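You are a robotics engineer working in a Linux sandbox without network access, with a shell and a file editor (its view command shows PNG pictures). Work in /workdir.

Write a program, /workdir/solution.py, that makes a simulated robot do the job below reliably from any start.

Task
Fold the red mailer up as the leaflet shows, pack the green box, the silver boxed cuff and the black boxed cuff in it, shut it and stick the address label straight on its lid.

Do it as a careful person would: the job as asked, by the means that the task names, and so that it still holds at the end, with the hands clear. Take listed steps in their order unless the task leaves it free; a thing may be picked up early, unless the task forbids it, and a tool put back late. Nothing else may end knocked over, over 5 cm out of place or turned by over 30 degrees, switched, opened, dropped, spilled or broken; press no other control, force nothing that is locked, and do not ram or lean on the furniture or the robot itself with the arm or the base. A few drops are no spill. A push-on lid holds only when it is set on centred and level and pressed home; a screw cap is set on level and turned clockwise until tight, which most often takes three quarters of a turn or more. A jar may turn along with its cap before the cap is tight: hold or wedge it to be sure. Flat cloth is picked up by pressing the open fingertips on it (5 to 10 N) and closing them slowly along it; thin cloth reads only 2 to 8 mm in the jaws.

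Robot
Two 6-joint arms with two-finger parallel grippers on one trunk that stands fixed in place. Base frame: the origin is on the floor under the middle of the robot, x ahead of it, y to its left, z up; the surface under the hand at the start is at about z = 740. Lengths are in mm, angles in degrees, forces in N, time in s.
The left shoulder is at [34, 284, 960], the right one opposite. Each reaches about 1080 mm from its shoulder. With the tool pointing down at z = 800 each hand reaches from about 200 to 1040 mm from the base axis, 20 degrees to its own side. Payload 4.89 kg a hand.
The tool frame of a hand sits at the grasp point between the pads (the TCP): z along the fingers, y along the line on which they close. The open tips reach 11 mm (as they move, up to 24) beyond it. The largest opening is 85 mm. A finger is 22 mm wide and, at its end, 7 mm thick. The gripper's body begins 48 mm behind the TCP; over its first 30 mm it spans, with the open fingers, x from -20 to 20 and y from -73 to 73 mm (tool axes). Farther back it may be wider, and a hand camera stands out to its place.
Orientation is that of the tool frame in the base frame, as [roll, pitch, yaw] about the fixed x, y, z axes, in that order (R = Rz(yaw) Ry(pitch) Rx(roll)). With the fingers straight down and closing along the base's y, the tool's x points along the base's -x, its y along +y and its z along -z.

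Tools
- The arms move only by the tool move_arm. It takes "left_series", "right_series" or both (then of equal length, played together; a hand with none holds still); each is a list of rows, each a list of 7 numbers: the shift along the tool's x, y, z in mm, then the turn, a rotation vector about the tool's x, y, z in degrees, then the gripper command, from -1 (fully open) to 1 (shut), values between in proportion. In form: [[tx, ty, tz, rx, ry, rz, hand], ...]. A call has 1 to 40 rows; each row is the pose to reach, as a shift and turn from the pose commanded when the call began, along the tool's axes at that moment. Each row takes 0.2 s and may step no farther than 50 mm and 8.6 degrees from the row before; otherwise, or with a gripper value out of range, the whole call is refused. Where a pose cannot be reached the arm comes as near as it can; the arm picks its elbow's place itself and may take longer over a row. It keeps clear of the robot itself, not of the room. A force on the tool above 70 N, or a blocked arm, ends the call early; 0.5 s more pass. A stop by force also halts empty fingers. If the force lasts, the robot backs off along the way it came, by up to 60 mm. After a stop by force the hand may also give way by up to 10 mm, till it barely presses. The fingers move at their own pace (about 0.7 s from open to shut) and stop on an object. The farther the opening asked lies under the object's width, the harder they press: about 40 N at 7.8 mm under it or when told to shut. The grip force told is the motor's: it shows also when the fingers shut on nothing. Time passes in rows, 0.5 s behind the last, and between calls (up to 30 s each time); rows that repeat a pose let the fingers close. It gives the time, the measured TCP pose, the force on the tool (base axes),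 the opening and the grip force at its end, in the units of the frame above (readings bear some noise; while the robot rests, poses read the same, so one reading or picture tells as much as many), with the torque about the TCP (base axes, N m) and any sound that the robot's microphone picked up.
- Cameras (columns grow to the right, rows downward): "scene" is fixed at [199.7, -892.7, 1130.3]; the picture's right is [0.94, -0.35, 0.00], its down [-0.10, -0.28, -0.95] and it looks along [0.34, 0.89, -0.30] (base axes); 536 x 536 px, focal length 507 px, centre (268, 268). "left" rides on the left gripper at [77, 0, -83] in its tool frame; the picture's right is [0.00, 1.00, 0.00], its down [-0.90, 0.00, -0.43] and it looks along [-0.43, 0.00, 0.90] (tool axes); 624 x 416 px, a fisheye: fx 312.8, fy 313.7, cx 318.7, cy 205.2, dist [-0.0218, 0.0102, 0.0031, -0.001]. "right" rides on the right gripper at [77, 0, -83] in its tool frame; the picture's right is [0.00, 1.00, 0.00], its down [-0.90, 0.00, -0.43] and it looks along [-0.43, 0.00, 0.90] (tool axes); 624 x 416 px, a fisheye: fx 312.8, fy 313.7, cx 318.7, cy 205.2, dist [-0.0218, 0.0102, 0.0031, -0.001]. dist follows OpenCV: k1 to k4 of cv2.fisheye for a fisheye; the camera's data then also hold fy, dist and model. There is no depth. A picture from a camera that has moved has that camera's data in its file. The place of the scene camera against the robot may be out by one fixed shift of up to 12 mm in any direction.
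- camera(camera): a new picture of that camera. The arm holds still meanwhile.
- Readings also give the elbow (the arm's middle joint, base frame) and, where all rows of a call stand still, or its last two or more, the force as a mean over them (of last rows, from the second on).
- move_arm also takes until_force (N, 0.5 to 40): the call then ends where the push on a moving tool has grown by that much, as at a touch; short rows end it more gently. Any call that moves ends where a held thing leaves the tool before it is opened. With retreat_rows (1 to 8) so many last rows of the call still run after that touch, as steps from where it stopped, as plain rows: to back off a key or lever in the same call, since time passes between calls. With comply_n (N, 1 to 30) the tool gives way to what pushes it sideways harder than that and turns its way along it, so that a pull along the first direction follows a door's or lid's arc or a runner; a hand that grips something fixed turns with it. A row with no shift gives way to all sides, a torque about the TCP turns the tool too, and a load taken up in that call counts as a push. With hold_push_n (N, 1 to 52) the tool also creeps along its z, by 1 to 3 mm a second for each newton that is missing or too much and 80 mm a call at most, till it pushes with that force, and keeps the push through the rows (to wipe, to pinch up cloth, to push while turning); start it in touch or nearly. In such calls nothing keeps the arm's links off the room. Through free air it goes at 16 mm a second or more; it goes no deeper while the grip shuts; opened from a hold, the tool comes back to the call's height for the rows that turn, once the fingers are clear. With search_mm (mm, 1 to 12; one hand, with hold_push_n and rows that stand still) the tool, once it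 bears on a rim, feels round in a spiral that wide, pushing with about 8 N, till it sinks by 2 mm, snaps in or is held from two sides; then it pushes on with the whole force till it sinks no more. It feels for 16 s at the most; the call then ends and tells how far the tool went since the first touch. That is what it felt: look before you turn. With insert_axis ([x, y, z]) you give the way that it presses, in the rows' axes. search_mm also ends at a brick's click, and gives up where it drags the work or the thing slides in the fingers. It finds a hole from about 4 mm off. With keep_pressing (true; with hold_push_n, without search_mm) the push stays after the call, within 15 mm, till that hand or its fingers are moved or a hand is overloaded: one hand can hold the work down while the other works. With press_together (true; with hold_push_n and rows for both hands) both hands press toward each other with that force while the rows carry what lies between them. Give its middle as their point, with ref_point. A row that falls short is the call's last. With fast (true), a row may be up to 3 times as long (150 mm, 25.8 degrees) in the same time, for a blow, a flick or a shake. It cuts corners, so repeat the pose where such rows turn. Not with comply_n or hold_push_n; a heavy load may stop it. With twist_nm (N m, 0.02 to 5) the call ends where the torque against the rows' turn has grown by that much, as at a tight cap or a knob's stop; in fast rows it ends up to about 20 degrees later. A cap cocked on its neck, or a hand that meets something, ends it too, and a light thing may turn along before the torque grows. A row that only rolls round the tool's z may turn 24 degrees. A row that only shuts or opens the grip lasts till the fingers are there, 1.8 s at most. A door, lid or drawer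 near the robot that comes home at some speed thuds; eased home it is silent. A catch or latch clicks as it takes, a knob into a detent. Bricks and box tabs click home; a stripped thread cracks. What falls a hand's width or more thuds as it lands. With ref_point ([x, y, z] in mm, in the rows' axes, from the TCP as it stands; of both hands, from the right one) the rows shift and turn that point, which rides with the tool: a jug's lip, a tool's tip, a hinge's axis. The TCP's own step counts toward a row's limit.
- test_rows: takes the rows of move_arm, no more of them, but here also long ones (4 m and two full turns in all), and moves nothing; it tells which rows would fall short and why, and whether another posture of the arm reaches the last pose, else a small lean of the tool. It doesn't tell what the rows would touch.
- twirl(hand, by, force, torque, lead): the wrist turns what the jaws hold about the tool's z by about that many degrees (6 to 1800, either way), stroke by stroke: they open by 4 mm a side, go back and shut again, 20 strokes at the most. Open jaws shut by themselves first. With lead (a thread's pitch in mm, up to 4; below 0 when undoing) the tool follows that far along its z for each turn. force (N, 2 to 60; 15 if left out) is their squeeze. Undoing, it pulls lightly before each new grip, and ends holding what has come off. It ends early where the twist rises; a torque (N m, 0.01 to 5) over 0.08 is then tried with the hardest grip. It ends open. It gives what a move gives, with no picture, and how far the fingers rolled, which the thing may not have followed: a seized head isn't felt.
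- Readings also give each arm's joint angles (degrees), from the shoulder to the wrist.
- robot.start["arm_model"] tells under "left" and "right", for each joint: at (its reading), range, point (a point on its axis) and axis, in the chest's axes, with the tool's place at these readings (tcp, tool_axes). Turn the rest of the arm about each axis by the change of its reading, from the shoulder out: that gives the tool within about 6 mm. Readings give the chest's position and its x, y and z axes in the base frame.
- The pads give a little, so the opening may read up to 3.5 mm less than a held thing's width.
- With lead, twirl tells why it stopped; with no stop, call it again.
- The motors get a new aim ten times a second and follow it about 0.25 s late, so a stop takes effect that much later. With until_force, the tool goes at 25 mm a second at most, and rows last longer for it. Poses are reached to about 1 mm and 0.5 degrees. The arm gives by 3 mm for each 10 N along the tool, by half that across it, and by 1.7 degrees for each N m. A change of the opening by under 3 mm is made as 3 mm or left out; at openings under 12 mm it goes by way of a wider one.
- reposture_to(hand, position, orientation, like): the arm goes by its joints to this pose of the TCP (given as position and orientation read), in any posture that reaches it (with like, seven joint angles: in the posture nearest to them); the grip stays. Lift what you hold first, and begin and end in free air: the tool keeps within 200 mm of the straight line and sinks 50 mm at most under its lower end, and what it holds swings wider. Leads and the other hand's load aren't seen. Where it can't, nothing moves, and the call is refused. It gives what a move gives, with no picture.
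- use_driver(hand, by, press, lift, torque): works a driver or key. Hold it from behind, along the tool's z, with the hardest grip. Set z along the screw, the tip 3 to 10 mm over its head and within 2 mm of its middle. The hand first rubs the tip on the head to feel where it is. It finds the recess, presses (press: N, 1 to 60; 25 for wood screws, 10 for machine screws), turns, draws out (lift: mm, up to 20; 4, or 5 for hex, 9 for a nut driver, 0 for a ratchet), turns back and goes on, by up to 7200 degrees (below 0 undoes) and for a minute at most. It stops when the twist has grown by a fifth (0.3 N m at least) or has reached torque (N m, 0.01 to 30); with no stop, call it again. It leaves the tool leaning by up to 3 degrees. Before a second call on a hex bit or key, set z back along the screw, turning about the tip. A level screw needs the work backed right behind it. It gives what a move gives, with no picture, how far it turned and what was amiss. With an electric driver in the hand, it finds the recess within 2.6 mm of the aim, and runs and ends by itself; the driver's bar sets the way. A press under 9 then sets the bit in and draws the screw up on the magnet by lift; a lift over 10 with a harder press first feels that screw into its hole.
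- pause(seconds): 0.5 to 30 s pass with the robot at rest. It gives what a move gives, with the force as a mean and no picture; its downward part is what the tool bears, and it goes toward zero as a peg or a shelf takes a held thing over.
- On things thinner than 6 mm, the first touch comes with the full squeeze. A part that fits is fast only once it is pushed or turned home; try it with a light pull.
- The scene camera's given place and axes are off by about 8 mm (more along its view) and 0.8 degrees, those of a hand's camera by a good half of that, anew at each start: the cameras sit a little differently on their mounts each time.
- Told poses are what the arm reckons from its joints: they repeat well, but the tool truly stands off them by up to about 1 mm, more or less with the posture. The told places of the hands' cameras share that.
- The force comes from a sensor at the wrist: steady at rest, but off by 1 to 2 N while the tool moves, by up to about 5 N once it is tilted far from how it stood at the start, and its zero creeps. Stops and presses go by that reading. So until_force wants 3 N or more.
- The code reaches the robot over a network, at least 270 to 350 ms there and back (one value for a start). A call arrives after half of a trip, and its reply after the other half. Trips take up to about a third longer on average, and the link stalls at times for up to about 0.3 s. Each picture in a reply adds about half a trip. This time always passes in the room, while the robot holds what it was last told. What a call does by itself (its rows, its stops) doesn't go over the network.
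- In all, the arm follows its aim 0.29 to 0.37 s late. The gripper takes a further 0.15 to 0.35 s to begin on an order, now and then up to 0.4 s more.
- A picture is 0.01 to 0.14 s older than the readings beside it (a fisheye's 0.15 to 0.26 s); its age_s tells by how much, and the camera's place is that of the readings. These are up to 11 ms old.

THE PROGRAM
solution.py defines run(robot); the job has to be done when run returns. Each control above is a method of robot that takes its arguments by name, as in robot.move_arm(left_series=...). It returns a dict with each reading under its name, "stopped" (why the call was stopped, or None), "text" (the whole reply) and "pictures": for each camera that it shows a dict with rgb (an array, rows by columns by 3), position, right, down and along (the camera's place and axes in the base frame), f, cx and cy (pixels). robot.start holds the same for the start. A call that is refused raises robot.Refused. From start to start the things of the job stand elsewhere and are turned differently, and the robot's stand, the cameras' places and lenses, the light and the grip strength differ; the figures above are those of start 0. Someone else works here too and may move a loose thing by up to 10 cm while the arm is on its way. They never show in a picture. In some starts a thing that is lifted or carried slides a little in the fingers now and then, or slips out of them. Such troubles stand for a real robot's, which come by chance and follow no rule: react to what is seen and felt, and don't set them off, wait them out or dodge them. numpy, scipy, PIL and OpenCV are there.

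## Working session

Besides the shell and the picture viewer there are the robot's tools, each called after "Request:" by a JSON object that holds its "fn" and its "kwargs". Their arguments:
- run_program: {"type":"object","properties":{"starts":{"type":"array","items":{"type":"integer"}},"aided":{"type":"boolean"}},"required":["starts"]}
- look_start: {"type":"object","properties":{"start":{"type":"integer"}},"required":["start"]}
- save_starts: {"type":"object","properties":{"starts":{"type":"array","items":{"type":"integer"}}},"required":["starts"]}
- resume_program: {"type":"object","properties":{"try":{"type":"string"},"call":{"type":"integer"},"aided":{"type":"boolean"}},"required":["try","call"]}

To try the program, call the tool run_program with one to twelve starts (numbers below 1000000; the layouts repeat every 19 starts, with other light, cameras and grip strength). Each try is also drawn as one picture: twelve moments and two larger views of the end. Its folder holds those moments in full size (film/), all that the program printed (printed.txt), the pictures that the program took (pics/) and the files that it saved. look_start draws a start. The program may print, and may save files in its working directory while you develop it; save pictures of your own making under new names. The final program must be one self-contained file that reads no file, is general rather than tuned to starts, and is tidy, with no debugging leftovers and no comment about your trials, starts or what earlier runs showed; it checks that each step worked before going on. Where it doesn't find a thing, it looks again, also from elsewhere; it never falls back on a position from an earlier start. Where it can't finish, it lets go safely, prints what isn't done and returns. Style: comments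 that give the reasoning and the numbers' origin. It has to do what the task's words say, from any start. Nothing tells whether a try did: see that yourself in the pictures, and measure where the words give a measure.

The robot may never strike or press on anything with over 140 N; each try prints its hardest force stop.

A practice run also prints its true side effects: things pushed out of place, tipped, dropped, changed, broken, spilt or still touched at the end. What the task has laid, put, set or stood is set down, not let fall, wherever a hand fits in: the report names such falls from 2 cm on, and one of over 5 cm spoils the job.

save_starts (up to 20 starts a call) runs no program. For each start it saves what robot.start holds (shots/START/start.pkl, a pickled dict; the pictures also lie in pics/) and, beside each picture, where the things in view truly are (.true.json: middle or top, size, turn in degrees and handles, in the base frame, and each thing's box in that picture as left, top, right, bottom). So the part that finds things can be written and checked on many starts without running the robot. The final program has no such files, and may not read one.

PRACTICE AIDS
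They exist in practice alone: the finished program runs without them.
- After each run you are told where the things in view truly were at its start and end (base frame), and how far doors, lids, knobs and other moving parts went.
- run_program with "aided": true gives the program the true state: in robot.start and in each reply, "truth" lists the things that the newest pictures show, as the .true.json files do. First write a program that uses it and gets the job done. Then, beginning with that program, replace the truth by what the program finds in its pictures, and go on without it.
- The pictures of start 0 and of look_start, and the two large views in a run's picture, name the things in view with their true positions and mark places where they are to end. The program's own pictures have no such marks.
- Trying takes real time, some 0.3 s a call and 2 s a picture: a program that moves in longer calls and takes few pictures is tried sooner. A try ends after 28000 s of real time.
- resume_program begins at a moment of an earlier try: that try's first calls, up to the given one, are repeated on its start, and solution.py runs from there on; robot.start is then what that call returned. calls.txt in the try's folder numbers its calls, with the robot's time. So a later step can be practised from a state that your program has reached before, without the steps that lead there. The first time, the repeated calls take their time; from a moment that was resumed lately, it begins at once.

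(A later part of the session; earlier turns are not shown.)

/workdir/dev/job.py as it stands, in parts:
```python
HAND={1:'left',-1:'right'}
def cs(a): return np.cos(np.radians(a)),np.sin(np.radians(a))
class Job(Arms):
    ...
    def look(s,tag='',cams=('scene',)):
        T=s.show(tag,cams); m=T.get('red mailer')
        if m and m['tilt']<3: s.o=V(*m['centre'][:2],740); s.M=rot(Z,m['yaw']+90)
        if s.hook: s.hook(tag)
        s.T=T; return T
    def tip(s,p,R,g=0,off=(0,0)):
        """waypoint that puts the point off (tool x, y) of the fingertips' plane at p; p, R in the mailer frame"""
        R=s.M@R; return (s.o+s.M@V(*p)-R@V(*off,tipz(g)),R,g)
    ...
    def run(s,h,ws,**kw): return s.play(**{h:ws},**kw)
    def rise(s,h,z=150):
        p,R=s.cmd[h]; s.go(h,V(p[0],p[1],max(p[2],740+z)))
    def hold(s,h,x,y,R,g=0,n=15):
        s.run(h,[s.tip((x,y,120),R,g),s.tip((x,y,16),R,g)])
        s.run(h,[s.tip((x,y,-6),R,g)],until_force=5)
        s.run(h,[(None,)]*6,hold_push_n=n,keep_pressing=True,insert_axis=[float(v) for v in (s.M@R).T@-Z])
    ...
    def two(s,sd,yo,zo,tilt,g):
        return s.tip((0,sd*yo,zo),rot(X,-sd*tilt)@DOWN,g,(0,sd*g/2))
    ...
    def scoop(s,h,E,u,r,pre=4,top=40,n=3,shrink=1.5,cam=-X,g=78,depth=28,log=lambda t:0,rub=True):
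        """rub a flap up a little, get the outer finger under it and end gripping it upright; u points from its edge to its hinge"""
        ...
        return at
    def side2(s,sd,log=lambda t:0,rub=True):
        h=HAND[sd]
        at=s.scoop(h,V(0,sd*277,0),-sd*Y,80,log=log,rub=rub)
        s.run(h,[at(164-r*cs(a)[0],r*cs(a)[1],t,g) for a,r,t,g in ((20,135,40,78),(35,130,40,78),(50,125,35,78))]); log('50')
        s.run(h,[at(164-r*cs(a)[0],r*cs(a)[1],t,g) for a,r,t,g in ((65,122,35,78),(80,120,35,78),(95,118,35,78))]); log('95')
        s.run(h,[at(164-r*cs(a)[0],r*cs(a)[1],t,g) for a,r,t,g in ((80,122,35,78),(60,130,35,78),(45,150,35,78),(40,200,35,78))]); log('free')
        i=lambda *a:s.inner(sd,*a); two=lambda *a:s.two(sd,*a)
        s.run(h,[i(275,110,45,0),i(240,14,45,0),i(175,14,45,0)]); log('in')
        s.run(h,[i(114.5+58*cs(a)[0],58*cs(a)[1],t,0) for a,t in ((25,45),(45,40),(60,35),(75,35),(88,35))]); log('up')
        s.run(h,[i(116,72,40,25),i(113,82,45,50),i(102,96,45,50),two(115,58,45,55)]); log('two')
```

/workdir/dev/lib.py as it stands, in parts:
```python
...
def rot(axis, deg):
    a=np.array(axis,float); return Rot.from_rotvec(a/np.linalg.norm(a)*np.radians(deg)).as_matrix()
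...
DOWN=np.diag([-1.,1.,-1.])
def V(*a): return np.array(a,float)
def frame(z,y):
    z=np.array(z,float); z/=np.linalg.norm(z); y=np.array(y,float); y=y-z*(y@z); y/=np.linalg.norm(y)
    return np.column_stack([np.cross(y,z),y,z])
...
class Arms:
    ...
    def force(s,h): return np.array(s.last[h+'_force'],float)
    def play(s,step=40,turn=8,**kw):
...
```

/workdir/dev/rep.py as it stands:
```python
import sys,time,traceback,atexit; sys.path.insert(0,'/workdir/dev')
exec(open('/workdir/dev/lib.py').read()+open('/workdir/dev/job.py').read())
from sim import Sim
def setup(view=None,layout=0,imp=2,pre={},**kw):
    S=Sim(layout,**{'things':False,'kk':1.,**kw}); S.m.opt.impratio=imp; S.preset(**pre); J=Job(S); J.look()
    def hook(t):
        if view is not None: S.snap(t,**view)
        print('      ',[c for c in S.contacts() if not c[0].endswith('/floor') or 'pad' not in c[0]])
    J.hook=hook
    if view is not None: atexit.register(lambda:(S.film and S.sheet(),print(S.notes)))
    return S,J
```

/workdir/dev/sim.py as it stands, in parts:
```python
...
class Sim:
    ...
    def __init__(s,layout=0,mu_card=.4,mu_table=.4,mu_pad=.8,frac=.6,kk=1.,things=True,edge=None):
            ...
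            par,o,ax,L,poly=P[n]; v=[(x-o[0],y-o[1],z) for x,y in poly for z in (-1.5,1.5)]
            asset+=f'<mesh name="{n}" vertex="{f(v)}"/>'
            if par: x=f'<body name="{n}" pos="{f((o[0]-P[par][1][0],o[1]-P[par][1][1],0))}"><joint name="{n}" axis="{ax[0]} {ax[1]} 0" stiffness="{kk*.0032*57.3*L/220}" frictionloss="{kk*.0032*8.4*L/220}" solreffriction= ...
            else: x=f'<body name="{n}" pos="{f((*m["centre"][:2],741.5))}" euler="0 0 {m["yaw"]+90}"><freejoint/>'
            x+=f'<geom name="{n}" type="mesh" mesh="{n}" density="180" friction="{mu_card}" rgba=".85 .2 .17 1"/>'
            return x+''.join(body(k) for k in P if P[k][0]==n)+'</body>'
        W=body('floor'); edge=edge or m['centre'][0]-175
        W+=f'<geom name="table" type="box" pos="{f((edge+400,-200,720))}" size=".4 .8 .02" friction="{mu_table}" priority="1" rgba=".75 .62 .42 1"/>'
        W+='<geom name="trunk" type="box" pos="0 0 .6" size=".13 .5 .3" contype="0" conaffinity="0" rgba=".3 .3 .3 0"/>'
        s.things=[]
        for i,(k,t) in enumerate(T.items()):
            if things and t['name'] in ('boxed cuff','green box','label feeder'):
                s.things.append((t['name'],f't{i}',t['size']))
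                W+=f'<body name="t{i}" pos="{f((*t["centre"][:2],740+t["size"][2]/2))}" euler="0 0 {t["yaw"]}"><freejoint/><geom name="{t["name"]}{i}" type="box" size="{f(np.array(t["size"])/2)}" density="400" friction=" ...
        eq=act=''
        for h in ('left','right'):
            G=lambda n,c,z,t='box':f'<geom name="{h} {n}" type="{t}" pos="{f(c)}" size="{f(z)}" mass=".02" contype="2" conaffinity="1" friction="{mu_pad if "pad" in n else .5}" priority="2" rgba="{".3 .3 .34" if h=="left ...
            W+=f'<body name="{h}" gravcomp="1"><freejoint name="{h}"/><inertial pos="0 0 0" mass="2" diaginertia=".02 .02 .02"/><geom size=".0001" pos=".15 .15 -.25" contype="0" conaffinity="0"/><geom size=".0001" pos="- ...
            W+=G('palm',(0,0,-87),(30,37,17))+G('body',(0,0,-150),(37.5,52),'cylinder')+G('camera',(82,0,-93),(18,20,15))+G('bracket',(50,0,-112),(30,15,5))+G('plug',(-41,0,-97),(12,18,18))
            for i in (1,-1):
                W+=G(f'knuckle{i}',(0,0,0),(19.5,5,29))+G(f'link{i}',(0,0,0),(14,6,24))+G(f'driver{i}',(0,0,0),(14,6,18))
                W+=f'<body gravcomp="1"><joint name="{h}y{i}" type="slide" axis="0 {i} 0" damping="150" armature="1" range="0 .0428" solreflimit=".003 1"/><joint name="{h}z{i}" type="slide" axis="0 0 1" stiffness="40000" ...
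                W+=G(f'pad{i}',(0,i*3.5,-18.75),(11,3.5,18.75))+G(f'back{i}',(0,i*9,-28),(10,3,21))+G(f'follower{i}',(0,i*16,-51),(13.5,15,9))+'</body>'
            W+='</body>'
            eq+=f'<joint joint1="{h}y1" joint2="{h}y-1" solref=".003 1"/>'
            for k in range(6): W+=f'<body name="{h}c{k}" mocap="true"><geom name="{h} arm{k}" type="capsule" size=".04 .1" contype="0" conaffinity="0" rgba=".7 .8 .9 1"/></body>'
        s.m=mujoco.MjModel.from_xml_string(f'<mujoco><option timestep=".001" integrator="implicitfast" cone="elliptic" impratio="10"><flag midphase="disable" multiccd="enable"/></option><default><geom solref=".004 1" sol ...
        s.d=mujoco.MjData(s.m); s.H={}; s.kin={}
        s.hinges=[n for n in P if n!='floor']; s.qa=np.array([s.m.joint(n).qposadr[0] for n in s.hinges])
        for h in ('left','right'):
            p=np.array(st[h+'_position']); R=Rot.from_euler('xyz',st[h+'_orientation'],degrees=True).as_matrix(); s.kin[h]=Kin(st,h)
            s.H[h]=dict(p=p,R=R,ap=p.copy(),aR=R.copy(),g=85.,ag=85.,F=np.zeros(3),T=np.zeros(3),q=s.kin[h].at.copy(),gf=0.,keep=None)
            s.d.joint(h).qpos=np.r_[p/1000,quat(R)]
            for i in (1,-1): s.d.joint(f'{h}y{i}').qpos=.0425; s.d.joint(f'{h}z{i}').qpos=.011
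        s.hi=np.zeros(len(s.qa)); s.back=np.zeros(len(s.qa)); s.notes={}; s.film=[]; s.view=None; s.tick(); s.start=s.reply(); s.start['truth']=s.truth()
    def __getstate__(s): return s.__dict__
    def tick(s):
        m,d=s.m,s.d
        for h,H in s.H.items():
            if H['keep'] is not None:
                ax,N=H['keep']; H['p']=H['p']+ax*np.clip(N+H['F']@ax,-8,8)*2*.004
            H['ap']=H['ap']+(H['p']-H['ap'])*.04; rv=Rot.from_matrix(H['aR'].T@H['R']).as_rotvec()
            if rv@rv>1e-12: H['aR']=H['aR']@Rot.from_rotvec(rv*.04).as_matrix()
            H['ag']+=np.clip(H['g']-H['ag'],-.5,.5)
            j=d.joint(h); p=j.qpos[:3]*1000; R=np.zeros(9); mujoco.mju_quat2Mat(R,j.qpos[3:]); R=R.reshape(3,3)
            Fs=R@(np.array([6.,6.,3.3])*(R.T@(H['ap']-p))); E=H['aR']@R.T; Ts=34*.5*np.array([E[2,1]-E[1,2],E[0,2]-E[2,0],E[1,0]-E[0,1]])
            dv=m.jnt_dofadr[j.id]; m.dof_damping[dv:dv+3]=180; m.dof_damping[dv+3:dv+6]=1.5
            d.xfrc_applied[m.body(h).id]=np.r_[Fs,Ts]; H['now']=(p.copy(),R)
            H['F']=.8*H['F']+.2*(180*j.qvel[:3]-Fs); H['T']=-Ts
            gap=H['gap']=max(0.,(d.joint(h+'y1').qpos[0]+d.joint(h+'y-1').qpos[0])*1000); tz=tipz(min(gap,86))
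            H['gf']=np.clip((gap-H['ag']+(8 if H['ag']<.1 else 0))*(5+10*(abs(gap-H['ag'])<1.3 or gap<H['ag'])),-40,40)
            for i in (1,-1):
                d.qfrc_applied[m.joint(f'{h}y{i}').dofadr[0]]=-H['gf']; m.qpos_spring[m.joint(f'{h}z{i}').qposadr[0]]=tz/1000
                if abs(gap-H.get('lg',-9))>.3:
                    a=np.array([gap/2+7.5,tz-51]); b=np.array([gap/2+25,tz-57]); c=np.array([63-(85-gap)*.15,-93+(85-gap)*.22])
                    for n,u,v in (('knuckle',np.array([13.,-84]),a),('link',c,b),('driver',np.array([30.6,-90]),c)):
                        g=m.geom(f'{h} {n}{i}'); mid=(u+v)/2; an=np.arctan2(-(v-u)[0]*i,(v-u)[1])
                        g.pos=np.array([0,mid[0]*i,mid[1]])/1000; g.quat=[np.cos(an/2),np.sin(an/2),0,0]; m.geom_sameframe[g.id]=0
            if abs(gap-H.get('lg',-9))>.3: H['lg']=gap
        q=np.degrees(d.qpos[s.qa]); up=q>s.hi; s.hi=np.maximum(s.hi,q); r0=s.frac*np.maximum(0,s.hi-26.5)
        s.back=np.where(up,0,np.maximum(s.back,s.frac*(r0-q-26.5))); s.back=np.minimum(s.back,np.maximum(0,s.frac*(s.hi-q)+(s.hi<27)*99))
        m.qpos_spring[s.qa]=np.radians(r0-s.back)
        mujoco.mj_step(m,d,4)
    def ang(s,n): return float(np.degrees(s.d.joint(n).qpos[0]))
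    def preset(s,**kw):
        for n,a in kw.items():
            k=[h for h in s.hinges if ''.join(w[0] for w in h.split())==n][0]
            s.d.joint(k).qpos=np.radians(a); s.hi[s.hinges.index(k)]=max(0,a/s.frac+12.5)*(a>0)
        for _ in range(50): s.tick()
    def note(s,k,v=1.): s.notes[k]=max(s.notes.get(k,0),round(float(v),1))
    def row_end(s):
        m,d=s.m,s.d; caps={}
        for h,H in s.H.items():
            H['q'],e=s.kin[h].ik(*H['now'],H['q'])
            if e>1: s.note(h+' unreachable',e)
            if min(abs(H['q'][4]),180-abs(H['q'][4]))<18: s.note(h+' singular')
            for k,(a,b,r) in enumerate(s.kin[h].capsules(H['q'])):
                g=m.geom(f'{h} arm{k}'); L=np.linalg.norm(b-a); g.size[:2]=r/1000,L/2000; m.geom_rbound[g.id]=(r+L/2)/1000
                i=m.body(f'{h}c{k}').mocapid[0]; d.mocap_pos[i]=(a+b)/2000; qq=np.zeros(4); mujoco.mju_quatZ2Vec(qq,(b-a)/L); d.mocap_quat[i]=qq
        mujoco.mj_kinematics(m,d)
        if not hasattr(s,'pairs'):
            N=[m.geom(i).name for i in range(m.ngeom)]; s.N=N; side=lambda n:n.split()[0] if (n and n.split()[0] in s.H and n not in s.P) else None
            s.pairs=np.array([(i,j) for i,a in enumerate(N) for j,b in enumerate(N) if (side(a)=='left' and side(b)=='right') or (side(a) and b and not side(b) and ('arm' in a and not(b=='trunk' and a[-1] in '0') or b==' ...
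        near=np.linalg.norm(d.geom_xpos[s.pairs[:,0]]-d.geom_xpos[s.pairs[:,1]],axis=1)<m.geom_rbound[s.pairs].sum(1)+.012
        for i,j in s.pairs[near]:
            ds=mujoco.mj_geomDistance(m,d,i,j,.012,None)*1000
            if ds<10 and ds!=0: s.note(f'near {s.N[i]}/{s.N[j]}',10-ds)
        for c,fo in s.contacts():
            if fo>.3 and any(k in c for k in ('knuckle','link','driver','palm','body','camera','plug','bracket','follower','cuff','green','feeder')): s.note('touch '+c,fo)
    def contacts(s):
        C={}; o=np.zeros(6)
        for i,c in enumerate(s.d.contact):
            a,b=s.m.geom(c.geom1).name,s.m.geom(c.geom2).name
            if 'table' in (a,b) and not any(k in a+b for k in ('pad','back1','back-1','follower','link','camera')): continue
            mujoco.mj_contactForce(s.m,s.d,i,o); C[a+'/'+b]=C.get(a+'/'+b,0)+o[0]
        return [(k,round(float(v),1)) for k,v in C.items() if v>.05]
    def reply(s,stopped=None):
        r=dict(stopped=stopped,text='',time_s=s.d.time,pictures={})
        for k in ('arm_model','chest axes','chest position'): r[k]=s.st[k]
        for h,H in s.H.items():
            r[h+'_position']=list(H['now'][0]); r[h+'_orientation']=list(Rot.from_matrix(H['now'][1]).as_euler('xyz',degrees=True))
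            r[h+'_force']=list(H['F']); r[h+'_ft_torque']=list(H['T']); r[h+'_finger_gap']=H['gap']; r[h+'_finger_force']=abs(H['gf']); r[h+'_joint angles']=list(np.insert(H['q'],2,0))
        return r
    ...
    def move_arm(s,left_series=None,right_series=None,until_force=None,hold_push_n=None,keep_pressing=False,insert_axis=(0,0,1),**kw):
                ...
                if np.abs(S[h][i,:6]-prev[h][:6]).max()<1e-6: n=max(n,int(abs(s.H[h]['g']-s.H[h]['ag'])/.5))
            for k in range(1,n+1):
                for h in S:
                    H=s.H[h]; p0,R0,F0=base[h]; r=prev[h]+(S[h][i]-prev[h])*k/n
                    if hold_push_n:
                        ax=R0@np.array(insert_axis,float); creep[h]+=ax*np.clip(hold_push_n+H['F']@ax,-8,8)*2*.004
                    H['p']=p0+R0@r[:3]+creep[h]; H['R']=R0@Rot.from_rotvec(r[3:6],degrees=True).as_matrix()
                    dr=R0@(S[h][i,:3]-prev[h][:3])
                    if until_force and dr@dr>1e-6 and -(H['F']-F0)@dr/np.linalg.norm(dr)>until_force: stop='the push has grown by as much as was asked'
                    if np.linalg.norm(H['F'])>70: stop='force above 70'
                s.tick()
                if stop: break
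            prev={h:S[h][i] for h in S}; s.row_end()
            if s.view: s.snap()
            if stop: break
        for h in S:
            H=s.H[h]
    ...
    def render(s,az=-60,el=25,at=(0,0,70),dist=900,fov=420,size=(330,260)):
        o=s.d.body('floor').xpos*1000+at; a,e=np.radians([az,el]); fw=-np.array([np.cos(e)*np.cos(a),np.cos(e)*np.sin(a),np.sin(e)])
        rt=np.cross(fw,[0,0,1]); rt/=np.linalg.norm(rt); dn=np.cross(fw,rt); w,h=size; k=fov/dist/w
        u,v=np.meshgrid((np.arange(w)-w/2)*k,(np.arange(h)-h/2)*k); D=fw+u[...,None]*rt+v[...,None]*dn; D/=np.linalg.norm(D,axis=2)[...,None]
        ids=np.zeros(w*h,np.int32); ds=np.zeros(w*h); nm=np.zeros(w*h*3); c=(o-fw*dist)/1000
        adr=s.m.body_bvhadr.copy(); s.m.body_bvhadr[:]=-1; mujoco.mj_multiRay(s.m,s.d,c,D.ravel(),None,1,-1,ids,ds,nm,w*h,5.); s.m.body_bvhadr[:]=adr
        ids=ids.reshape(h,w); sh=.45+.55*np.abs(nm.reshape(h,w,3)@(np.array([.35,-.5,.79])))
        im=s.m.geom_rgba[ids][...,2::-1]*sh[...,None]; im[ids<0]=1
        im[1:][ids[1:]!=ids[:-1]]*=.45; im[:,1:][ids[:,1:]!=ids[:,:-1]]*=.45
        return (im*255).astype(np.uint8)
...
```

View /workdir/tmp/a.png

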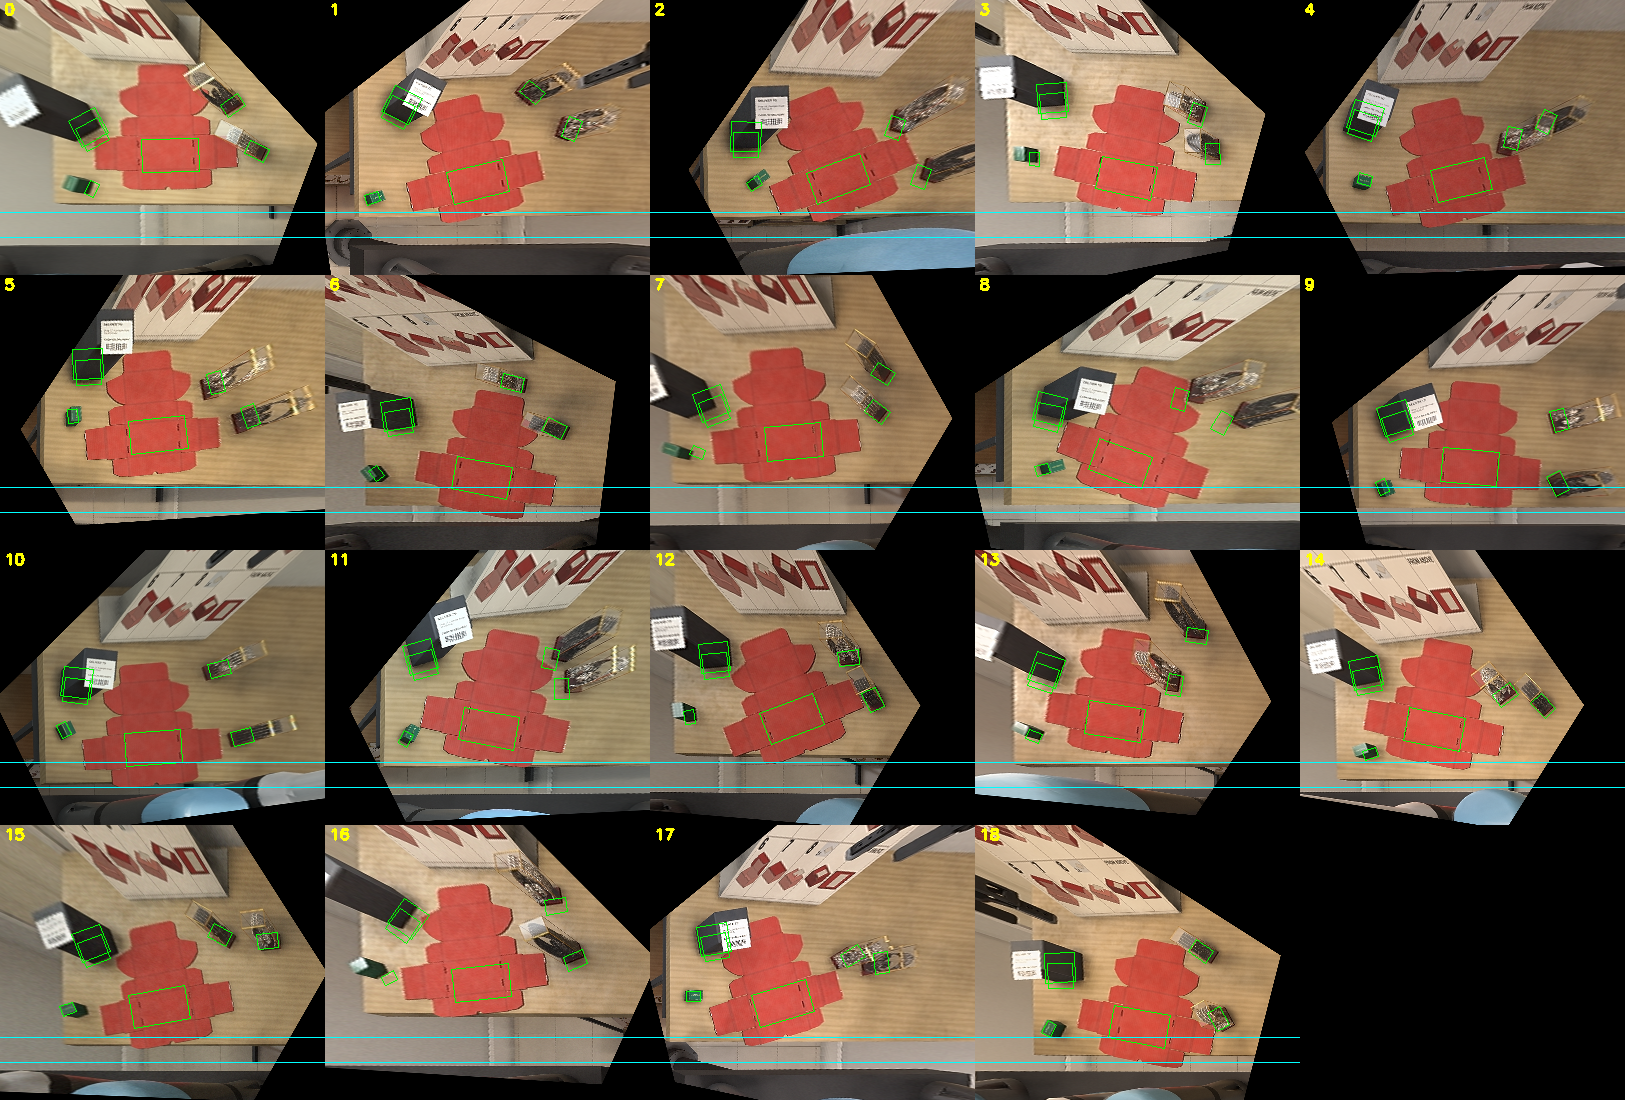

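```bash
cd /workdir; python - <<'E'
s=open('dev/sim.py').read()
s=s.replace('''pos="0 0 .6" size=".13 .5 .3" contype="0" conaffinity="0" rgba=".3 .3 .3 0"''','''pos=".06 0 .767" size=".11 .55 .03" contype="0" conaffinity="0" rgba=".3 .3 .3 1"''')
s=s.replace("or b=='trunk' and 'body' in a)","or b=='trunk' and 'arm' not in a)")
s=s.replace("W+=G('palm',(0,0,-87),(30,37,17))","W+=G('palm',(0,0,-87),(30,37,17))+G('palm2',(0,0,-60),(12,20,12))")
s=s.replace("        m.qpos_spring[s.qa]=np.radians(r0-s.back)\n","""        m.qpos_spring[s.qa]=np.radians(r0-s.back)
        for n in ('left','right'):
            k=[s.hinges.index(f'{n} {w}') for w in ('outer wall','wall top','inner wall')]
            if n not in s.latched and q[k[1]]>78 and abs(q[k].sum()-270)<5 and q[k[0]]>85:
                s.latched.add(n); s.heard='heard: click, click'
                for i in k: m.jnt_stiffness[m.joint(s.hinges[i]).id]=8; m.dof_damping[m.joint(s.hinges[i]).dofadr[0]]=.03
            if n in s.latched: m.qpos_spring[s.qa[k]]=np.pi/2
""")
s=s.replace("s.hi=np.zeros(len(s.qa));","s.latched=set(); s.heard=''; s.hi=np.zeros(len(s.qa));")
s=s.replace("r=dict(stopped=stopped,text='',","heard,s.heard=s.heard,''\n        r=dict(stopped=stopped,text=heard,")
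s=s.replace("""s.m.body_bvhadr[:]=-1; mujoco.mj_multiRay(s.m,s.d,c,D.ravel(),None,1,-1""","""s.m.body_bvhadr[:]=-1; mujoco.mj_multiRay(s.m,s.d,c,D.ravel(),np.array([1,0,0,0,0,0],np.uint8),1,-1""")
s=s.replace('''<geom name="trunk" type="box"''','''<geom name="trunk" group="1" type="box"''')
s=s.replace("""        for c,fo in s.contacts():
""","""        o=np.zeros(6)
        for h,H in s.H.items():
            for sg in (1,-1):
                tot=0
                for i,c in enumerate(d.contact):
                    for g,k in ((c.geom1,-1),(c.geom2,1)):
                        if s.N[g] in (f'{h} pad{sg}',f'{h} back{sg}'):
                            mujoco.mj_contactForce(m,d,i,o); tot+=-sg*k*(o[:3]@c.frame.reshape(3,3))@H['now'][1][:,1]
                if tot>1.2 and H['gap']>5: s.note(f'fold {h}{sg}',tot)
        for c,fo in s.contacts():
""")
s=s.replace("'the push has grown by as much as was asked'","'the force changed by as much as was asked'")
open('dev/sim.py','w').write(s)
s=open('dev/rep.py').read()
s=s.replace("print(S.notes)","top(S)")+'''
def top(S,n=6):
    print('   notes',sorted(S.notes.items(),key=lambda k:-k[1])[:n]); S.notes={}
'''
s=s.replace("""        print('      ',[c for c in S.contacts() if not c[0].endswith('/floor') or 'pad' not in c[0]])""","""        c=[c for c in S.contacts() if not c[0].endswith('/floor') or 'pad' not in c[0]]
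        if c: print('      ',c)
        if S.notes: top(S,4)""")
open('dev/rep.py','w').write(s)
s=open('dev/job.py').read()
s=s[:s.index('    def side2(')]
s+='''    def upper(s,sd,y,z,tilt,g):
        return s.tip((0,sd*y,z),rot(X,-sd*tilt)@DOWN,g,(0,-sd*(g/2+3.5)))
    def side2(s,sd,log=lambda t:0,rub=True):
        h=HAND[sd]
        at=s.scoop(h,V(0,sd*277,0),-sd*Y,80,log=log,rub=rub)
        P=lambda a,r,t,g=78:at(164-r*cs(a)[0],r*cs(a)[1],t,g)
        s.run(h,[P(20,135,40),P(35,130,40),P(50,125,35),P(65,122,35),P(80,120,35),P(95,118,35),P(108,112,35),P(118,104,35)]); log('over')
        s.run(h,[P(105,114,35),P(85,122,35),P(65,130,35),P(50,150,35),P(45,190,40)]); log('free')
        u=lambda a,r,t,g=66:s.upper(sd,113+r*cs(a)[0],r*cs(a)[1],t,g)
        s.run(h,[u(40,165,45),u(45,125,45),u(60,118,45),u(75,116,45)]); log('75')
        s.run(h,[u(90,115,45),u(105,113,45)]); log('105')
        s.run(h,[s.two(sd,117,60,42,64)]); log('two')
    def roll2(s,sd,log=lambda t:0):
        h=HAND[sd]; two=lambda *a:s.two(sd,*a)
        for t,g,z in ((25,58,62),(12,52,58),(4,46,52),(0,38,46),(0,24,40),(0,13,34)):
            s.run(h,[two(116,z,t,g)]); log(f'{t} {g}')
            if s.force(h)[2]>30: return False
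        s.run(h,[two(116,19,0,13)]); log('low')
        s.run(h,[(None,)]*6,hold_push_n=25); log('25')
        r=s.run(h,[(None,None,5)]*2); log('shut')
        r=s.run(h,[(None,)]*10,hold_push_n=50); print('click' in r['text']); log('50')
        s.run(h,[two(120,30,0,24),two(120,100,0,24)]); log('out')
'''
open('dev/job.py','w').write(s)
E
cat > tmp/t.py <<'E'
exec(open('/workdir/dev/rep.py').read())
S,J=setup(dict(az=185,el=8,at=(0,150,70),fov=380),pre=dict(fw=80,lfe=90))
J.run('left',[J.tip((0,180,170),DOWN)])
J.hold('right',0,-45,DOWN,0,20)
log=lambda t:J.look(t)
J.side2(1,log); J.roll2(1,log); J.look('end')
E
python tmp/t.py
```

```text
 | ([531.0, -30.0, 741.5], -89.0, 0) fw=80 lfe=90 | F [0. 0. 0.] [0. 0. 0.]
   rub z0 0.7 d 2 [ -0.  275.8   0.8] [-0.1  4.3 -0. ]
rubbed | ([531.1, -34.3, 741.6], -89.0, 0) fw=80 lfe=90 liw=19 lwt=18 | F [-0.   2.   0.8] [ 0.1 -5.8 20.1]
       [('left pad1/left inner wall', 2.1)]
back | ([531.1, -33.9, 741.6], -89.0, 0) fw=80 lfe=90 liw=6 lwt=6 | F [ 0. -0. -0.] [-0.  -0.3 19.9]
under | ([531.1, -33.9, 741.6], -89.0, 0) fw=80 lfe=90 liw=9 low=5 lwt=9 | F [-0.   0.5  0. ] [-0.  -0.4 20.1]
       [('left pad1/left inner wall', 0.3)]
over | ([531.1, -34.0, 741.6], -89.0, 0) fw=80 lfe=99 liw=40 low=91 lwt=47 | F [0.  0.9 1.8] [-0.  -0.5 20. ]
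       [('left front ear/left wall top', 1.1), ('left pad1/left inner wall', 1.9)]
   notes [('near left back-1/right body', 11.4), ('near left pad-1/right body', 11.3), ('near left follower-1/right arm5', 11.3), ('near left follower-1/right body', 7.0)]
free | ([531.1, -34.0, 741.6], -89.0, 0) fw=80 lfe=90 liw=16 low=43 lwt=20 | F [-0.  0.  0.] [-0.  -0.1 20.1]
   notes [('near left back-1/right body', 4.0), ('near left follower-1/right arm5', 4.0), ('near left pad-1/right body', 3.9)]
75 | ([531.1, -34.1, 741.6], -89.0, 0) fw=80 lfe=90 liw=18 low=63 lwt=24 | F [-0.   0.7  0.7] [-0.  -0.2 20. ]
       [('left pad-1/left inner wall', 0.9)]
105 | ([531.1, -34.1, 741.6], -89.0, 0) fw=80 lfe=91 liw=23 low=89 lwt=30 | F [-0.   0.9  0.8] [-0.  -0.4 20. ]
       [('left front ear/left wall top', 0.4), ('left pad-1/left inner wall', 1.3)]
two | ([531.1, -34.2, 741.6], -89.0, 0) fw=80 lfe=97 liw=30 low=91 lwt=37 | F [-0.   0.8  1. ] [-0.  -0.6 20. ]
       [('left front ear/left wall top', 0.5), ('left pad-1/left inner wall', 1.3)]
25 58 | ([531.1, -34.3, 741.6], -89.0, 0) fw=80 lfe=97 liw=42 low=90 lwt=48 | F [0.  0.3 1.6] [-0.  -0.5 20.1]
       [('left front ear/left wall top', 0.4), ('left pad-1/left inner wall', 1.6)]
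12 52 | ([531.0, -34.3, 741.6], -89.0, 0) fw=81 lfe=98 liw=64 low=91 lwt=47 | F [-0.   0.2  2.6] [-0.  -0.4 20. ]
       [('left front ear/left outer wall', 0.2), ('left front ear/left wall top', 2.5), ('left front ear/left inner wall', 4.6), ('left pad-1/left inner wall', 2.2)]
4 46 | ([531.0, -34.3, 741.6], -89.0, 0) fw=83 lfe=93 liw=80 low=89 lwt=49 | F [ 0.  -0.   2.5] [-0.  -0.2 20. ]
       [('left front ear/left wall top', 3.3), ('left front ear/left inner wall', 3.4), ('left pad-1/left inner wall', 1.9)]
0 38 | ([531.1, -34.4, 741.5], -89.0, 0) fw=85 lfe=91 liw=87 low=89 lwt=56 | F [ 0.  -0.1  2.6] [-0.  -0.3 20. ]
       [('left front ear/left wall top', 3.6), ('left front ear/left inner wall', 2.7), ('left pad1/left outer wall', 1.2), ('left pad-1/left inner wall', 2.1)]
0 24 | ([531.1, -34.5, 741.5], -89.0, 0) fw=86 lfe=90 liw=101 low=89 lwt=61 | F [ 0.  -1.2  1.9] [ 0.  -0.7 20. ]
       [('left front ear/left outer wall', 1.0), ('left front ear/left wall top', 3.4), ('left front ear/left inner wall', 3.5), ('left pad-1/left inner wall', 2.1)]
0 13 | ([531.1, -34.5, 741.5], -89.0, 0) fw=87 lfe=90 liw=108 low=89 lwt=69 | F [ 0.1 -2.1  1.1] [-0.  -0.3 20. ]
       [('left front ear/left outer wall', 1.5), ('left front ear/left wall top', 4.0), ('left front ear/left inner wall', 3.9), ('left pad-1/left inner wall', 2.1)]
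low | ([531.1, -34.4, 741.5], -89.0, 0) fw=88 lfe=90 liw=102 low=89 lwt=76 | F [ 0.  -1.5  1.2] [-0.   0.4 20.1]
       [('left front ear/left outer wall', 1.1), ('left front ear/left wall top', 3.2), ('left front ear/left inner wall', 2.6), ('left pad-1/left inner wall', 1.5)]
25 | ([531.1, -34.3, 741.4], -89.0, 0) fw=89 lfe=90 liw=90 low=90 lwt=90 | F [-0.2 -0.4 27.1] [-0.   0.3 20. ]
       [('left front ear/left outer wall', 0.1), ('left front ear/left wall top', 0.8), ('left palm2/left wall top', 18.5)]
   notes [('touch left palm2/left wall top', 18.5)]
shut | ([531.1, -34.6, 741.5], -89.0, 0) fw=89 lfe=90 liw=91 low=90 lwt=91 | F [-0.1  1.9 26.6] [ 0.1 -1.  20. ]
       [('left front ear/left outer wall', 5.9), ('left front ear/left wall top', 1.9), ('left front ear/left inner wall', 8.0), ('left pad1/left outer wall', 19.9), ('left palm2/left wall top', 26.8), ('left pad-1/left inner wall', 19.4)]
   notes [('touch left palm2/left wall top', 26.9)]
False
50 | ([531.0, -34.9, 741.4], -88.9, 0) fw=89 lfe=90 liw=91 low=90 lwt=91 | F [-0.4  1.3 50. ] [-0.1 -0.7 20. ]
       [('left front ear/left outer wall', 2.1), ('left front ear/left wall top', 2.0), ('left front ear/left inner wall', 6.8), ('left pad1/left outer wall', 19.4), ('left palm2/left wall top', 47.5), ('left pad-1/left inner wall', 17.8)]
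   notes [('touch left palm2/left wall top', 52.4)]
out | ([531.0, -34.8, 741.6], -88.9, 0) fw=89 lfe=90 liw=90 low=90 lwt=90 | F [0.  0.  0.1] [-0.  -0.2 20. ]
       [('left front ear/left outer wall', 0.1), ('left front ear/left wall top', 2.4)]
   notes [('touch left palm2/left wall top', 12.0)]
end | ([531.0, -34.8, 741.6], -88.9, 0) fw=89 lfe=90 liw=90 low=90 lwt=90 | F [0.  0.  0.1] [-0.  -0.2 20. ]
       [('left front ear/left outer wall', 0.1), ('left front ear/left wall top', 2.4)]
   notes []
```

View /workdir/tmp/a.png

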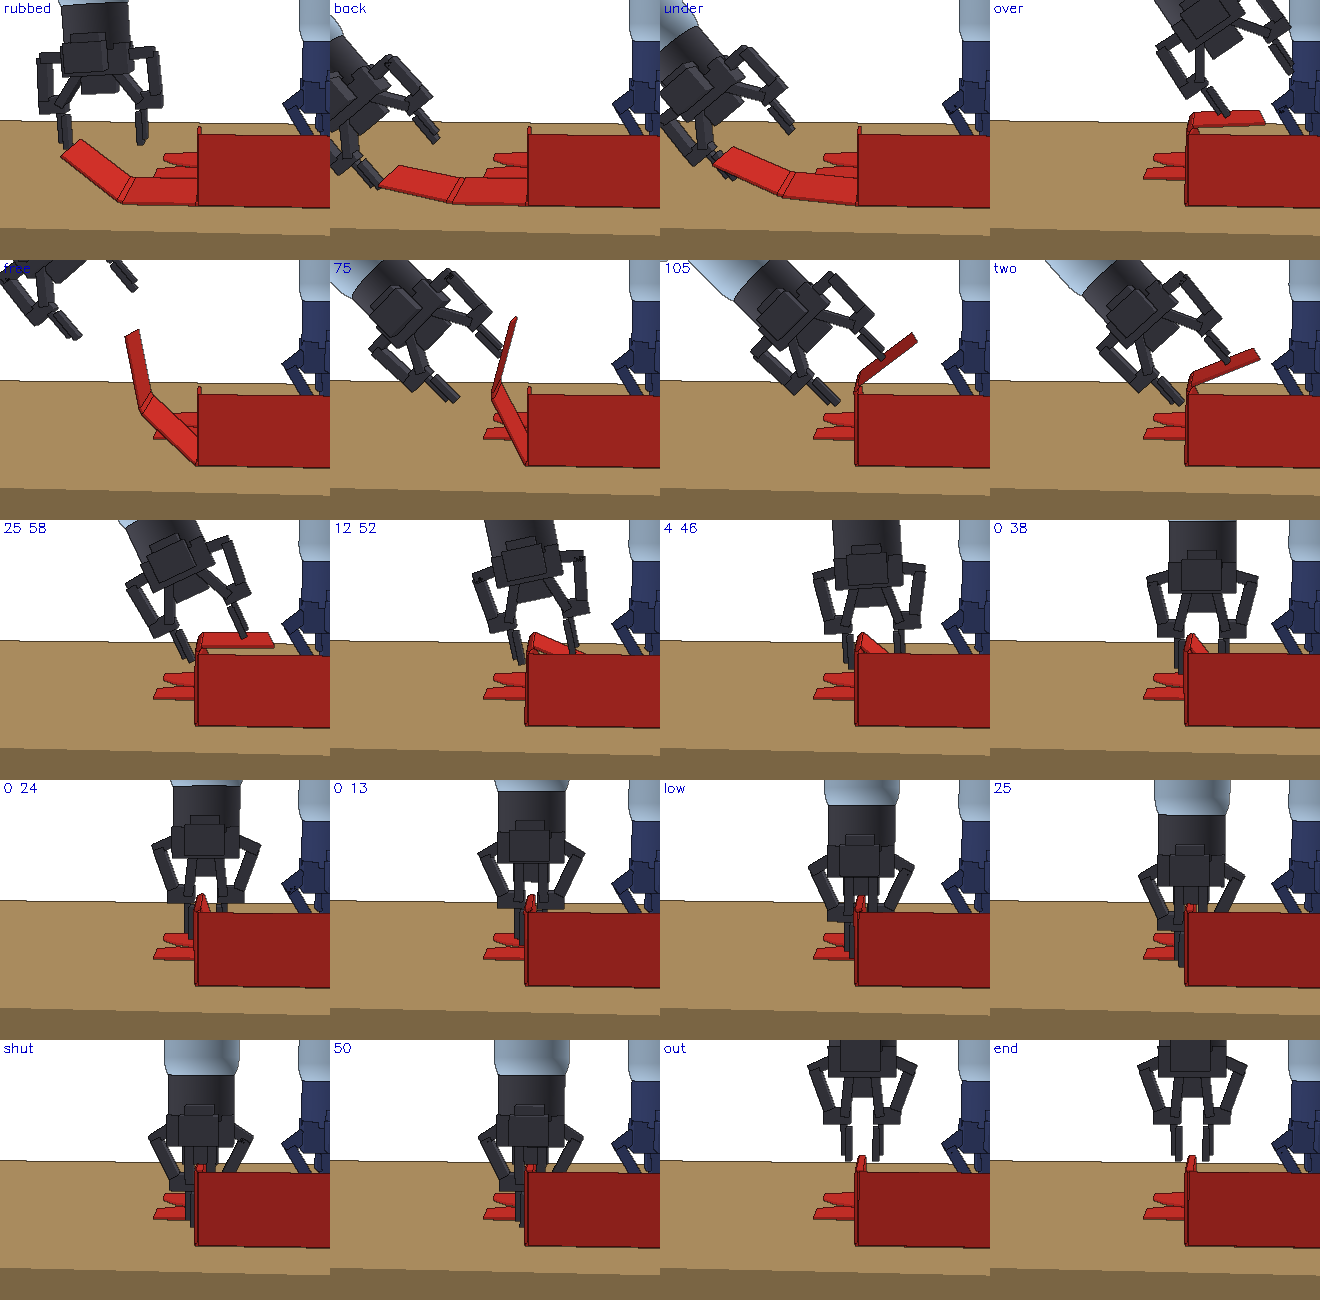

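```bash
cd /workdir; sed -i 's/P(95,118,35),P(108,112,35),P(118,104,35)\]/P(95,118,35),P(106,113,35,45)]/; s/\[P(105,114,35),P(85,122,35)/[P(95,118,35,45),P(85,122,35)/' dev/job.py; cat > tmp/e.py <<'E'
def run(robot,J=None):
    J=J or Job(robot); C=('left',); T=J.look('start'); wall=T['front wall']['now']
    J.run('right',[(J.cmd['right'][0]+V(-30,0,20),)]); J.rise('right'); J.rise('left')
    J.run('left',[J.tip((0,180,170),DOWN)])
    J.hold('right',0,-55,DOWN,0,20)
    sd,e=1,-1
    c,sn=cs(wall); up=V(e*c,0,sn); inn=V(-e*sn,0,c); H=V(e*66.5,sd*110,1.5)
    def at(a,zz=22,rr=45):
        c,sn=cs(a); d=V(0,sd,0)*c+inn*sn; nrm=V(0,sd,0)*sn-inn*c
        R=rot(Y,-e*np.interp(a,[60,150],[0,18]))@rot(X,-sd*np.interp(a,[60,150],[42,20]))@DOWN
        p=H+up*zz+d*rr+nrm*(1.5+11*abs(nrm[0])+5*abs(nrm[1])); p[2]=zz
        return J.tip(p,R)
    J.run('left',[at(-55,110,100),at(-55)]+[at(a) for a in np.arange(-40,171,10)],step=30); J.look('ear max',C)
    J.run('left',[at(120),at(120,130)])
    R=rot(X,-20)@DOWN
    J.run('left',[J.tip((-120,80,130),R),J.tip((-120,80,45),R),J.tip((-76,80,45),R),J.tip((-110,80,45),R),J.tip((-110,80,130),R)]); J.look('ear')
    log=lambda t:J.look(t,C)
    J.side2(1,log); J.roll2(1,log); J.look('end')
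E
cat dev/lib.py dev/job.py tmp/e.py > solution.py
```

```text
(no output)
```

Request:
{"fn": "resume_program", "kwargs": {"try": "016_start0", "call": 60, "aided": true}}

```text
start 0: the program ran to its end; ended at 175 s after 46 calls; force stops 0; side effects: po mailer is still touched; po mailer left inner is still touched; picture: runs/029_start0/film.png
truly, at the start (base frame, mm): red mailer middle [531.0, -30.0, 741.0], turned -89.0 degrees; green box middle [397.0, 284.0, 751.0], turned -23.0 degrees; red mailer inside top [535.0, -30.0, 743.0], turned -89.0 degrees; boxed cuff middle [547.0, -377.0, 774.0], turned 65.0 degrees; boxed cuff middle [730.0, -280.0, 774.0], turned -57.0 degrees; address label middle [614.0, 282.0, 815.0], turned -61.0 degrees; red mailer right inner wall middle [537.0, -268.0, 741.0], turned to 0.0 degrees (shut 90.0, open 0.0); label feeder middle [643.0, 298.0, 777.0], turned -61.0 degrees; red mailer right wall top middle [536.0, -226.0, 741.0], turned to 0.0 degrees (shut 90.0, open 0.0); red mailer left back ear middle [632.0, 113.0, 741.0], turned to 0.0 degrees (shut 90.0, open 0.0); red mailer right outer wall middle [535.0, -183.0, 741.0], turned to -0.0 degrees (shut 90.0, open 0.0); red mailer left lid wing middle [738.0, 107.0, 741.0], turned to 0.0 degrees (shut 90.0, open 0.0); red mailer left wall top middle [526.0, 166.0, 741.0], turned to 0.0 degrees (shut 90.0, open 0.0); red mailer left inner wall middle [525.0, 208.0, 741.0], turned to 0.0 degrees (shut 90.0, open 0.0); red mailer right front ear middle [430.0, -173.0, 741.0], turned to -0.0 degrees (shut 90.0, open 0.0); red mailer left outer wall middle [527.0, 123.0, 741.0], turned to -0.0 degrees (shut 90.0, open 0.0)
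truly, at the end (base frame, mm): red mailer middle [541.0, -32.0, 741.0], turned -88.0 degrees; green box middle [397.0, 284.0, 751.0], turned -23.0 degrees; red mailer inside top [545.0, -31.0, 743.0], turned -88.0 degrees; boxed cuff middle [547.0, -377.0, 774.0], turned 65.0 degrees; boxed cuff middle [730.0, -280.0, 774.0], turned -57.0 degrees; address label middle [614.0, 282.0, 815.0], turned -61.0 degrees; red mailer left wall top middle [538.0, 52.0, 814.0], turned to 101.6 degrees (shut 90.0, open 0.0); red mailer left outer wall middle [537.0, 68.0, 779.0], turned to 109.9 degrees (shut 90.0, open 0.0); red mailer left inner wall middle [539.0, 23.0, 783.0], turned to 16.8 degrees (shut 90.0, open 0.0); red mailer left front ear middle [460.0, 47.0, 779.0], turned to 159.8 degrees (shut 90.0, open 0.0); red mailer right outer wall middle [546.0, -184.0, 742.0], turned to 0.0 degrees (shut 90.0, open 0.0); red mailer front wall middle [453.0, -34.0, 775.0], turned to 58.3 degrees (shut 90.0, open 0.0); red mailer right front ear middle [458.0, -175.0, 774.0], turned to -1.0 degrees (shut 90.0, open 0.0); red mailer back wall middle [647.0, -28.0, 741.0], turned to 0.0 degrees (shut 90.0, open 0.0); red mailer left back ear middle [640.0, 112.0, 742.0], turned to 0.0 degrees (shut 90.0, open 0.0); red mailer right back ear middle [650.0, -168.0, 742.0], turned to 0.0 degrees (shut 90.0, open 0.0)
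truly, parts that move: red mailer right inner wall turns from 90 (shut) to 0 (open) degrees: 0 at the start, 0 to 0 on the way, -0 at the end; red mailer right wall top turns from 90 (shut) to 0 (open) degrees: 0 at the start, 0 to 0 on the way, -0 at the end; red mailer left back ear turns from 90 (shut) to 0 (open) degrees: 0 at the start, 0 to 0 on the way, 0 at the end; red mailer right outer wall turns from 90 (shut) to 0 (open) degrees: -0 at the start, -0 to -0 on the way, 0 at the end; red mailer left lid wing turns from 90 (shut) to 0 (open) degrees: 0 at the start, 0 to 0 on the way, 0 at the end; red mailer left wall top turns from 90 (shut) to 0 (open) degrees: 0 at the start, 0 to 101.6 on the way, 101.6 at the end; red mailer left inner wall turns from 90 (shut) to 0 (open) degrees: 0 at the start, 0 to 23.9 on the way, 16.8 at the end; red mailer right front ear turns from 90 (shut) to 0 (open) degrees: -0 at the start, -1 to -0 on the way, -1 at the end
start | ([540.0, -31.0, 741.0], -88.0, 0) fw=77 lfe=-1 rfe=-1 | F [ 0.5  0.6 12.8] [ 2.1 -1.1 -1.1]
ear max | ([540.0, -30.0, 741.0], -88.0, 0) fw=67 lfe=168 rfe=-1 | F [1.1 1.7 0.1] [-3.6 -2.1 19.7]
ear | ([540.0, -30.0, 741.0], -88.0, 0) fw=77 lfe=89 rfe=-1 | F [-0.1  0.6 -0.3] [-3.1 -2.6 19.3]
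   rub z0 -0.2 d 4 [  0.2 275.2   0.6] [-0.2  7.1 -0.8]
rubbed | ([540.0, -31.0, 741.0], -88.0, 0) fw=77 lfe=88 liw=24 lwt=17 rfe=-1 | F [-1.2  5.7  2.9] [-3.2 -2.7 19.1]
back | ([540.0, -31.0, 741.0], -88.0, 0) fw=77 liw=7 lwt=2 rfe=-1 | F [ 0.   2.1 -0.2] [-3.5 -2.7 19.7]
under | ([540.0, -32.0, 741.0], -88.0, 0) fw=77 lfe=88 liw=13 low=4 lwt=8 rfe=-1 | F [ 0.2  2.9 -0.2] [-3.5 -3.3 19.8]
over | ([540.0, -32.0, 741.0], -88.0, 0) fw=74 lfe=126 liw=18 low=98 lwt=14 rfe=-1 | F [-1.2  2.5  3.3] [-3.5 -3.2 19.7]
free | ([540.0, -32.0, 741.0], -88.0, 0) fw=73 lfe=89 liw=9 low=48 rfe=-1 | F [ 0.7  2.3 -0.1] [-3.4 -3.6 19.6]
75 | ([540.0, -32.0, 741.0], -88.0, 0) fw=73 lfe=89 liw=9 low=74 lwt=4 rfe=-1 | F [ 0.7  2.4 -0.3] [-3.4 -2.9 19.6]
105 | ([540.0, -32.0, 741.0], -88.0, 0) fw=71 lfe=122 liw=16 low=98 lwt=12 rfe=-1 | F [0.7 4.2 0.4] [-3.5 -3.  19.9]
two | ([541.0, -32.0, 741.0], -88.0, 0) fw=67 lfe=146 liw=17 low=106 lwt=13 rfe=-1 | F [0.3 3.3 1. ] [-3.4 -3.1 19.8]
25 58 | ([541.0, -32.0, 741.0], -88.0, 0) fw=63 lfe=147 liw=23 low=109 lwt=28 rfe=-1 | F [-0.6  1.3  3.6] [-3.1 -3.1 19.6]
12 52 | ([541.0, -32.0, 741.0], -88.0, 0) fw=62 lfe=145 liw=21 low=109 lwt=59 rfe=-1 | F [-0.7 -2.  11.3] [-2.5 -3.  18.8]
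4 46 | ([541.0, -32.0, 741.0], -88.0, 0) fw=64 lfe=147 liw=16 low=110 lwt=64 rfe=-1 | F [-6.6 -9.1 34.9] [-1.2 -3.5 20.6]
end | ([541.0, -32.0, 741.0], -88.0, 0) fw=64 lfe=148 liw=15 low=110 lwt=65 rfe=-1 | F [-6.6 -9.1 34.9] [-1.2 -3.5 20.6]
```

```bash
cd /workdir; cat > tmp/e.py <<'E'
def run(robot,J=None):
    J=J or Job(robot); C=('left',); T=J.look('start',('scene','left','right'))
    J.play(left=[J.tip((60,220,200),DOWN)],right=[J.tip((45,-40,200),DOWN)])
    J.hold('right',48,-55,DOWN,0,20)
    at=J.scoop('left',V(100,170,0),-Y,60,top=45,log=lambda t:J.look(t,C))
    P=lambda a,r,t,g=78:at(60-r*cs(a)[0],r*cs(a)[1],t,g)
    for top in (90,130):
        J.run('left',[P(a,38,35,78 if a<100 else 40) for a in np.arange(40,top+1,10)]); J.look(f'max',C)
        J.run('left',[P(a,38,35) for a in np.arange(top-10,19,-10)]); J.look('rest',C)
E
cat dev/lib.py dev/job.py tmp/e.py > solution.py
```

```text
(no output)
```

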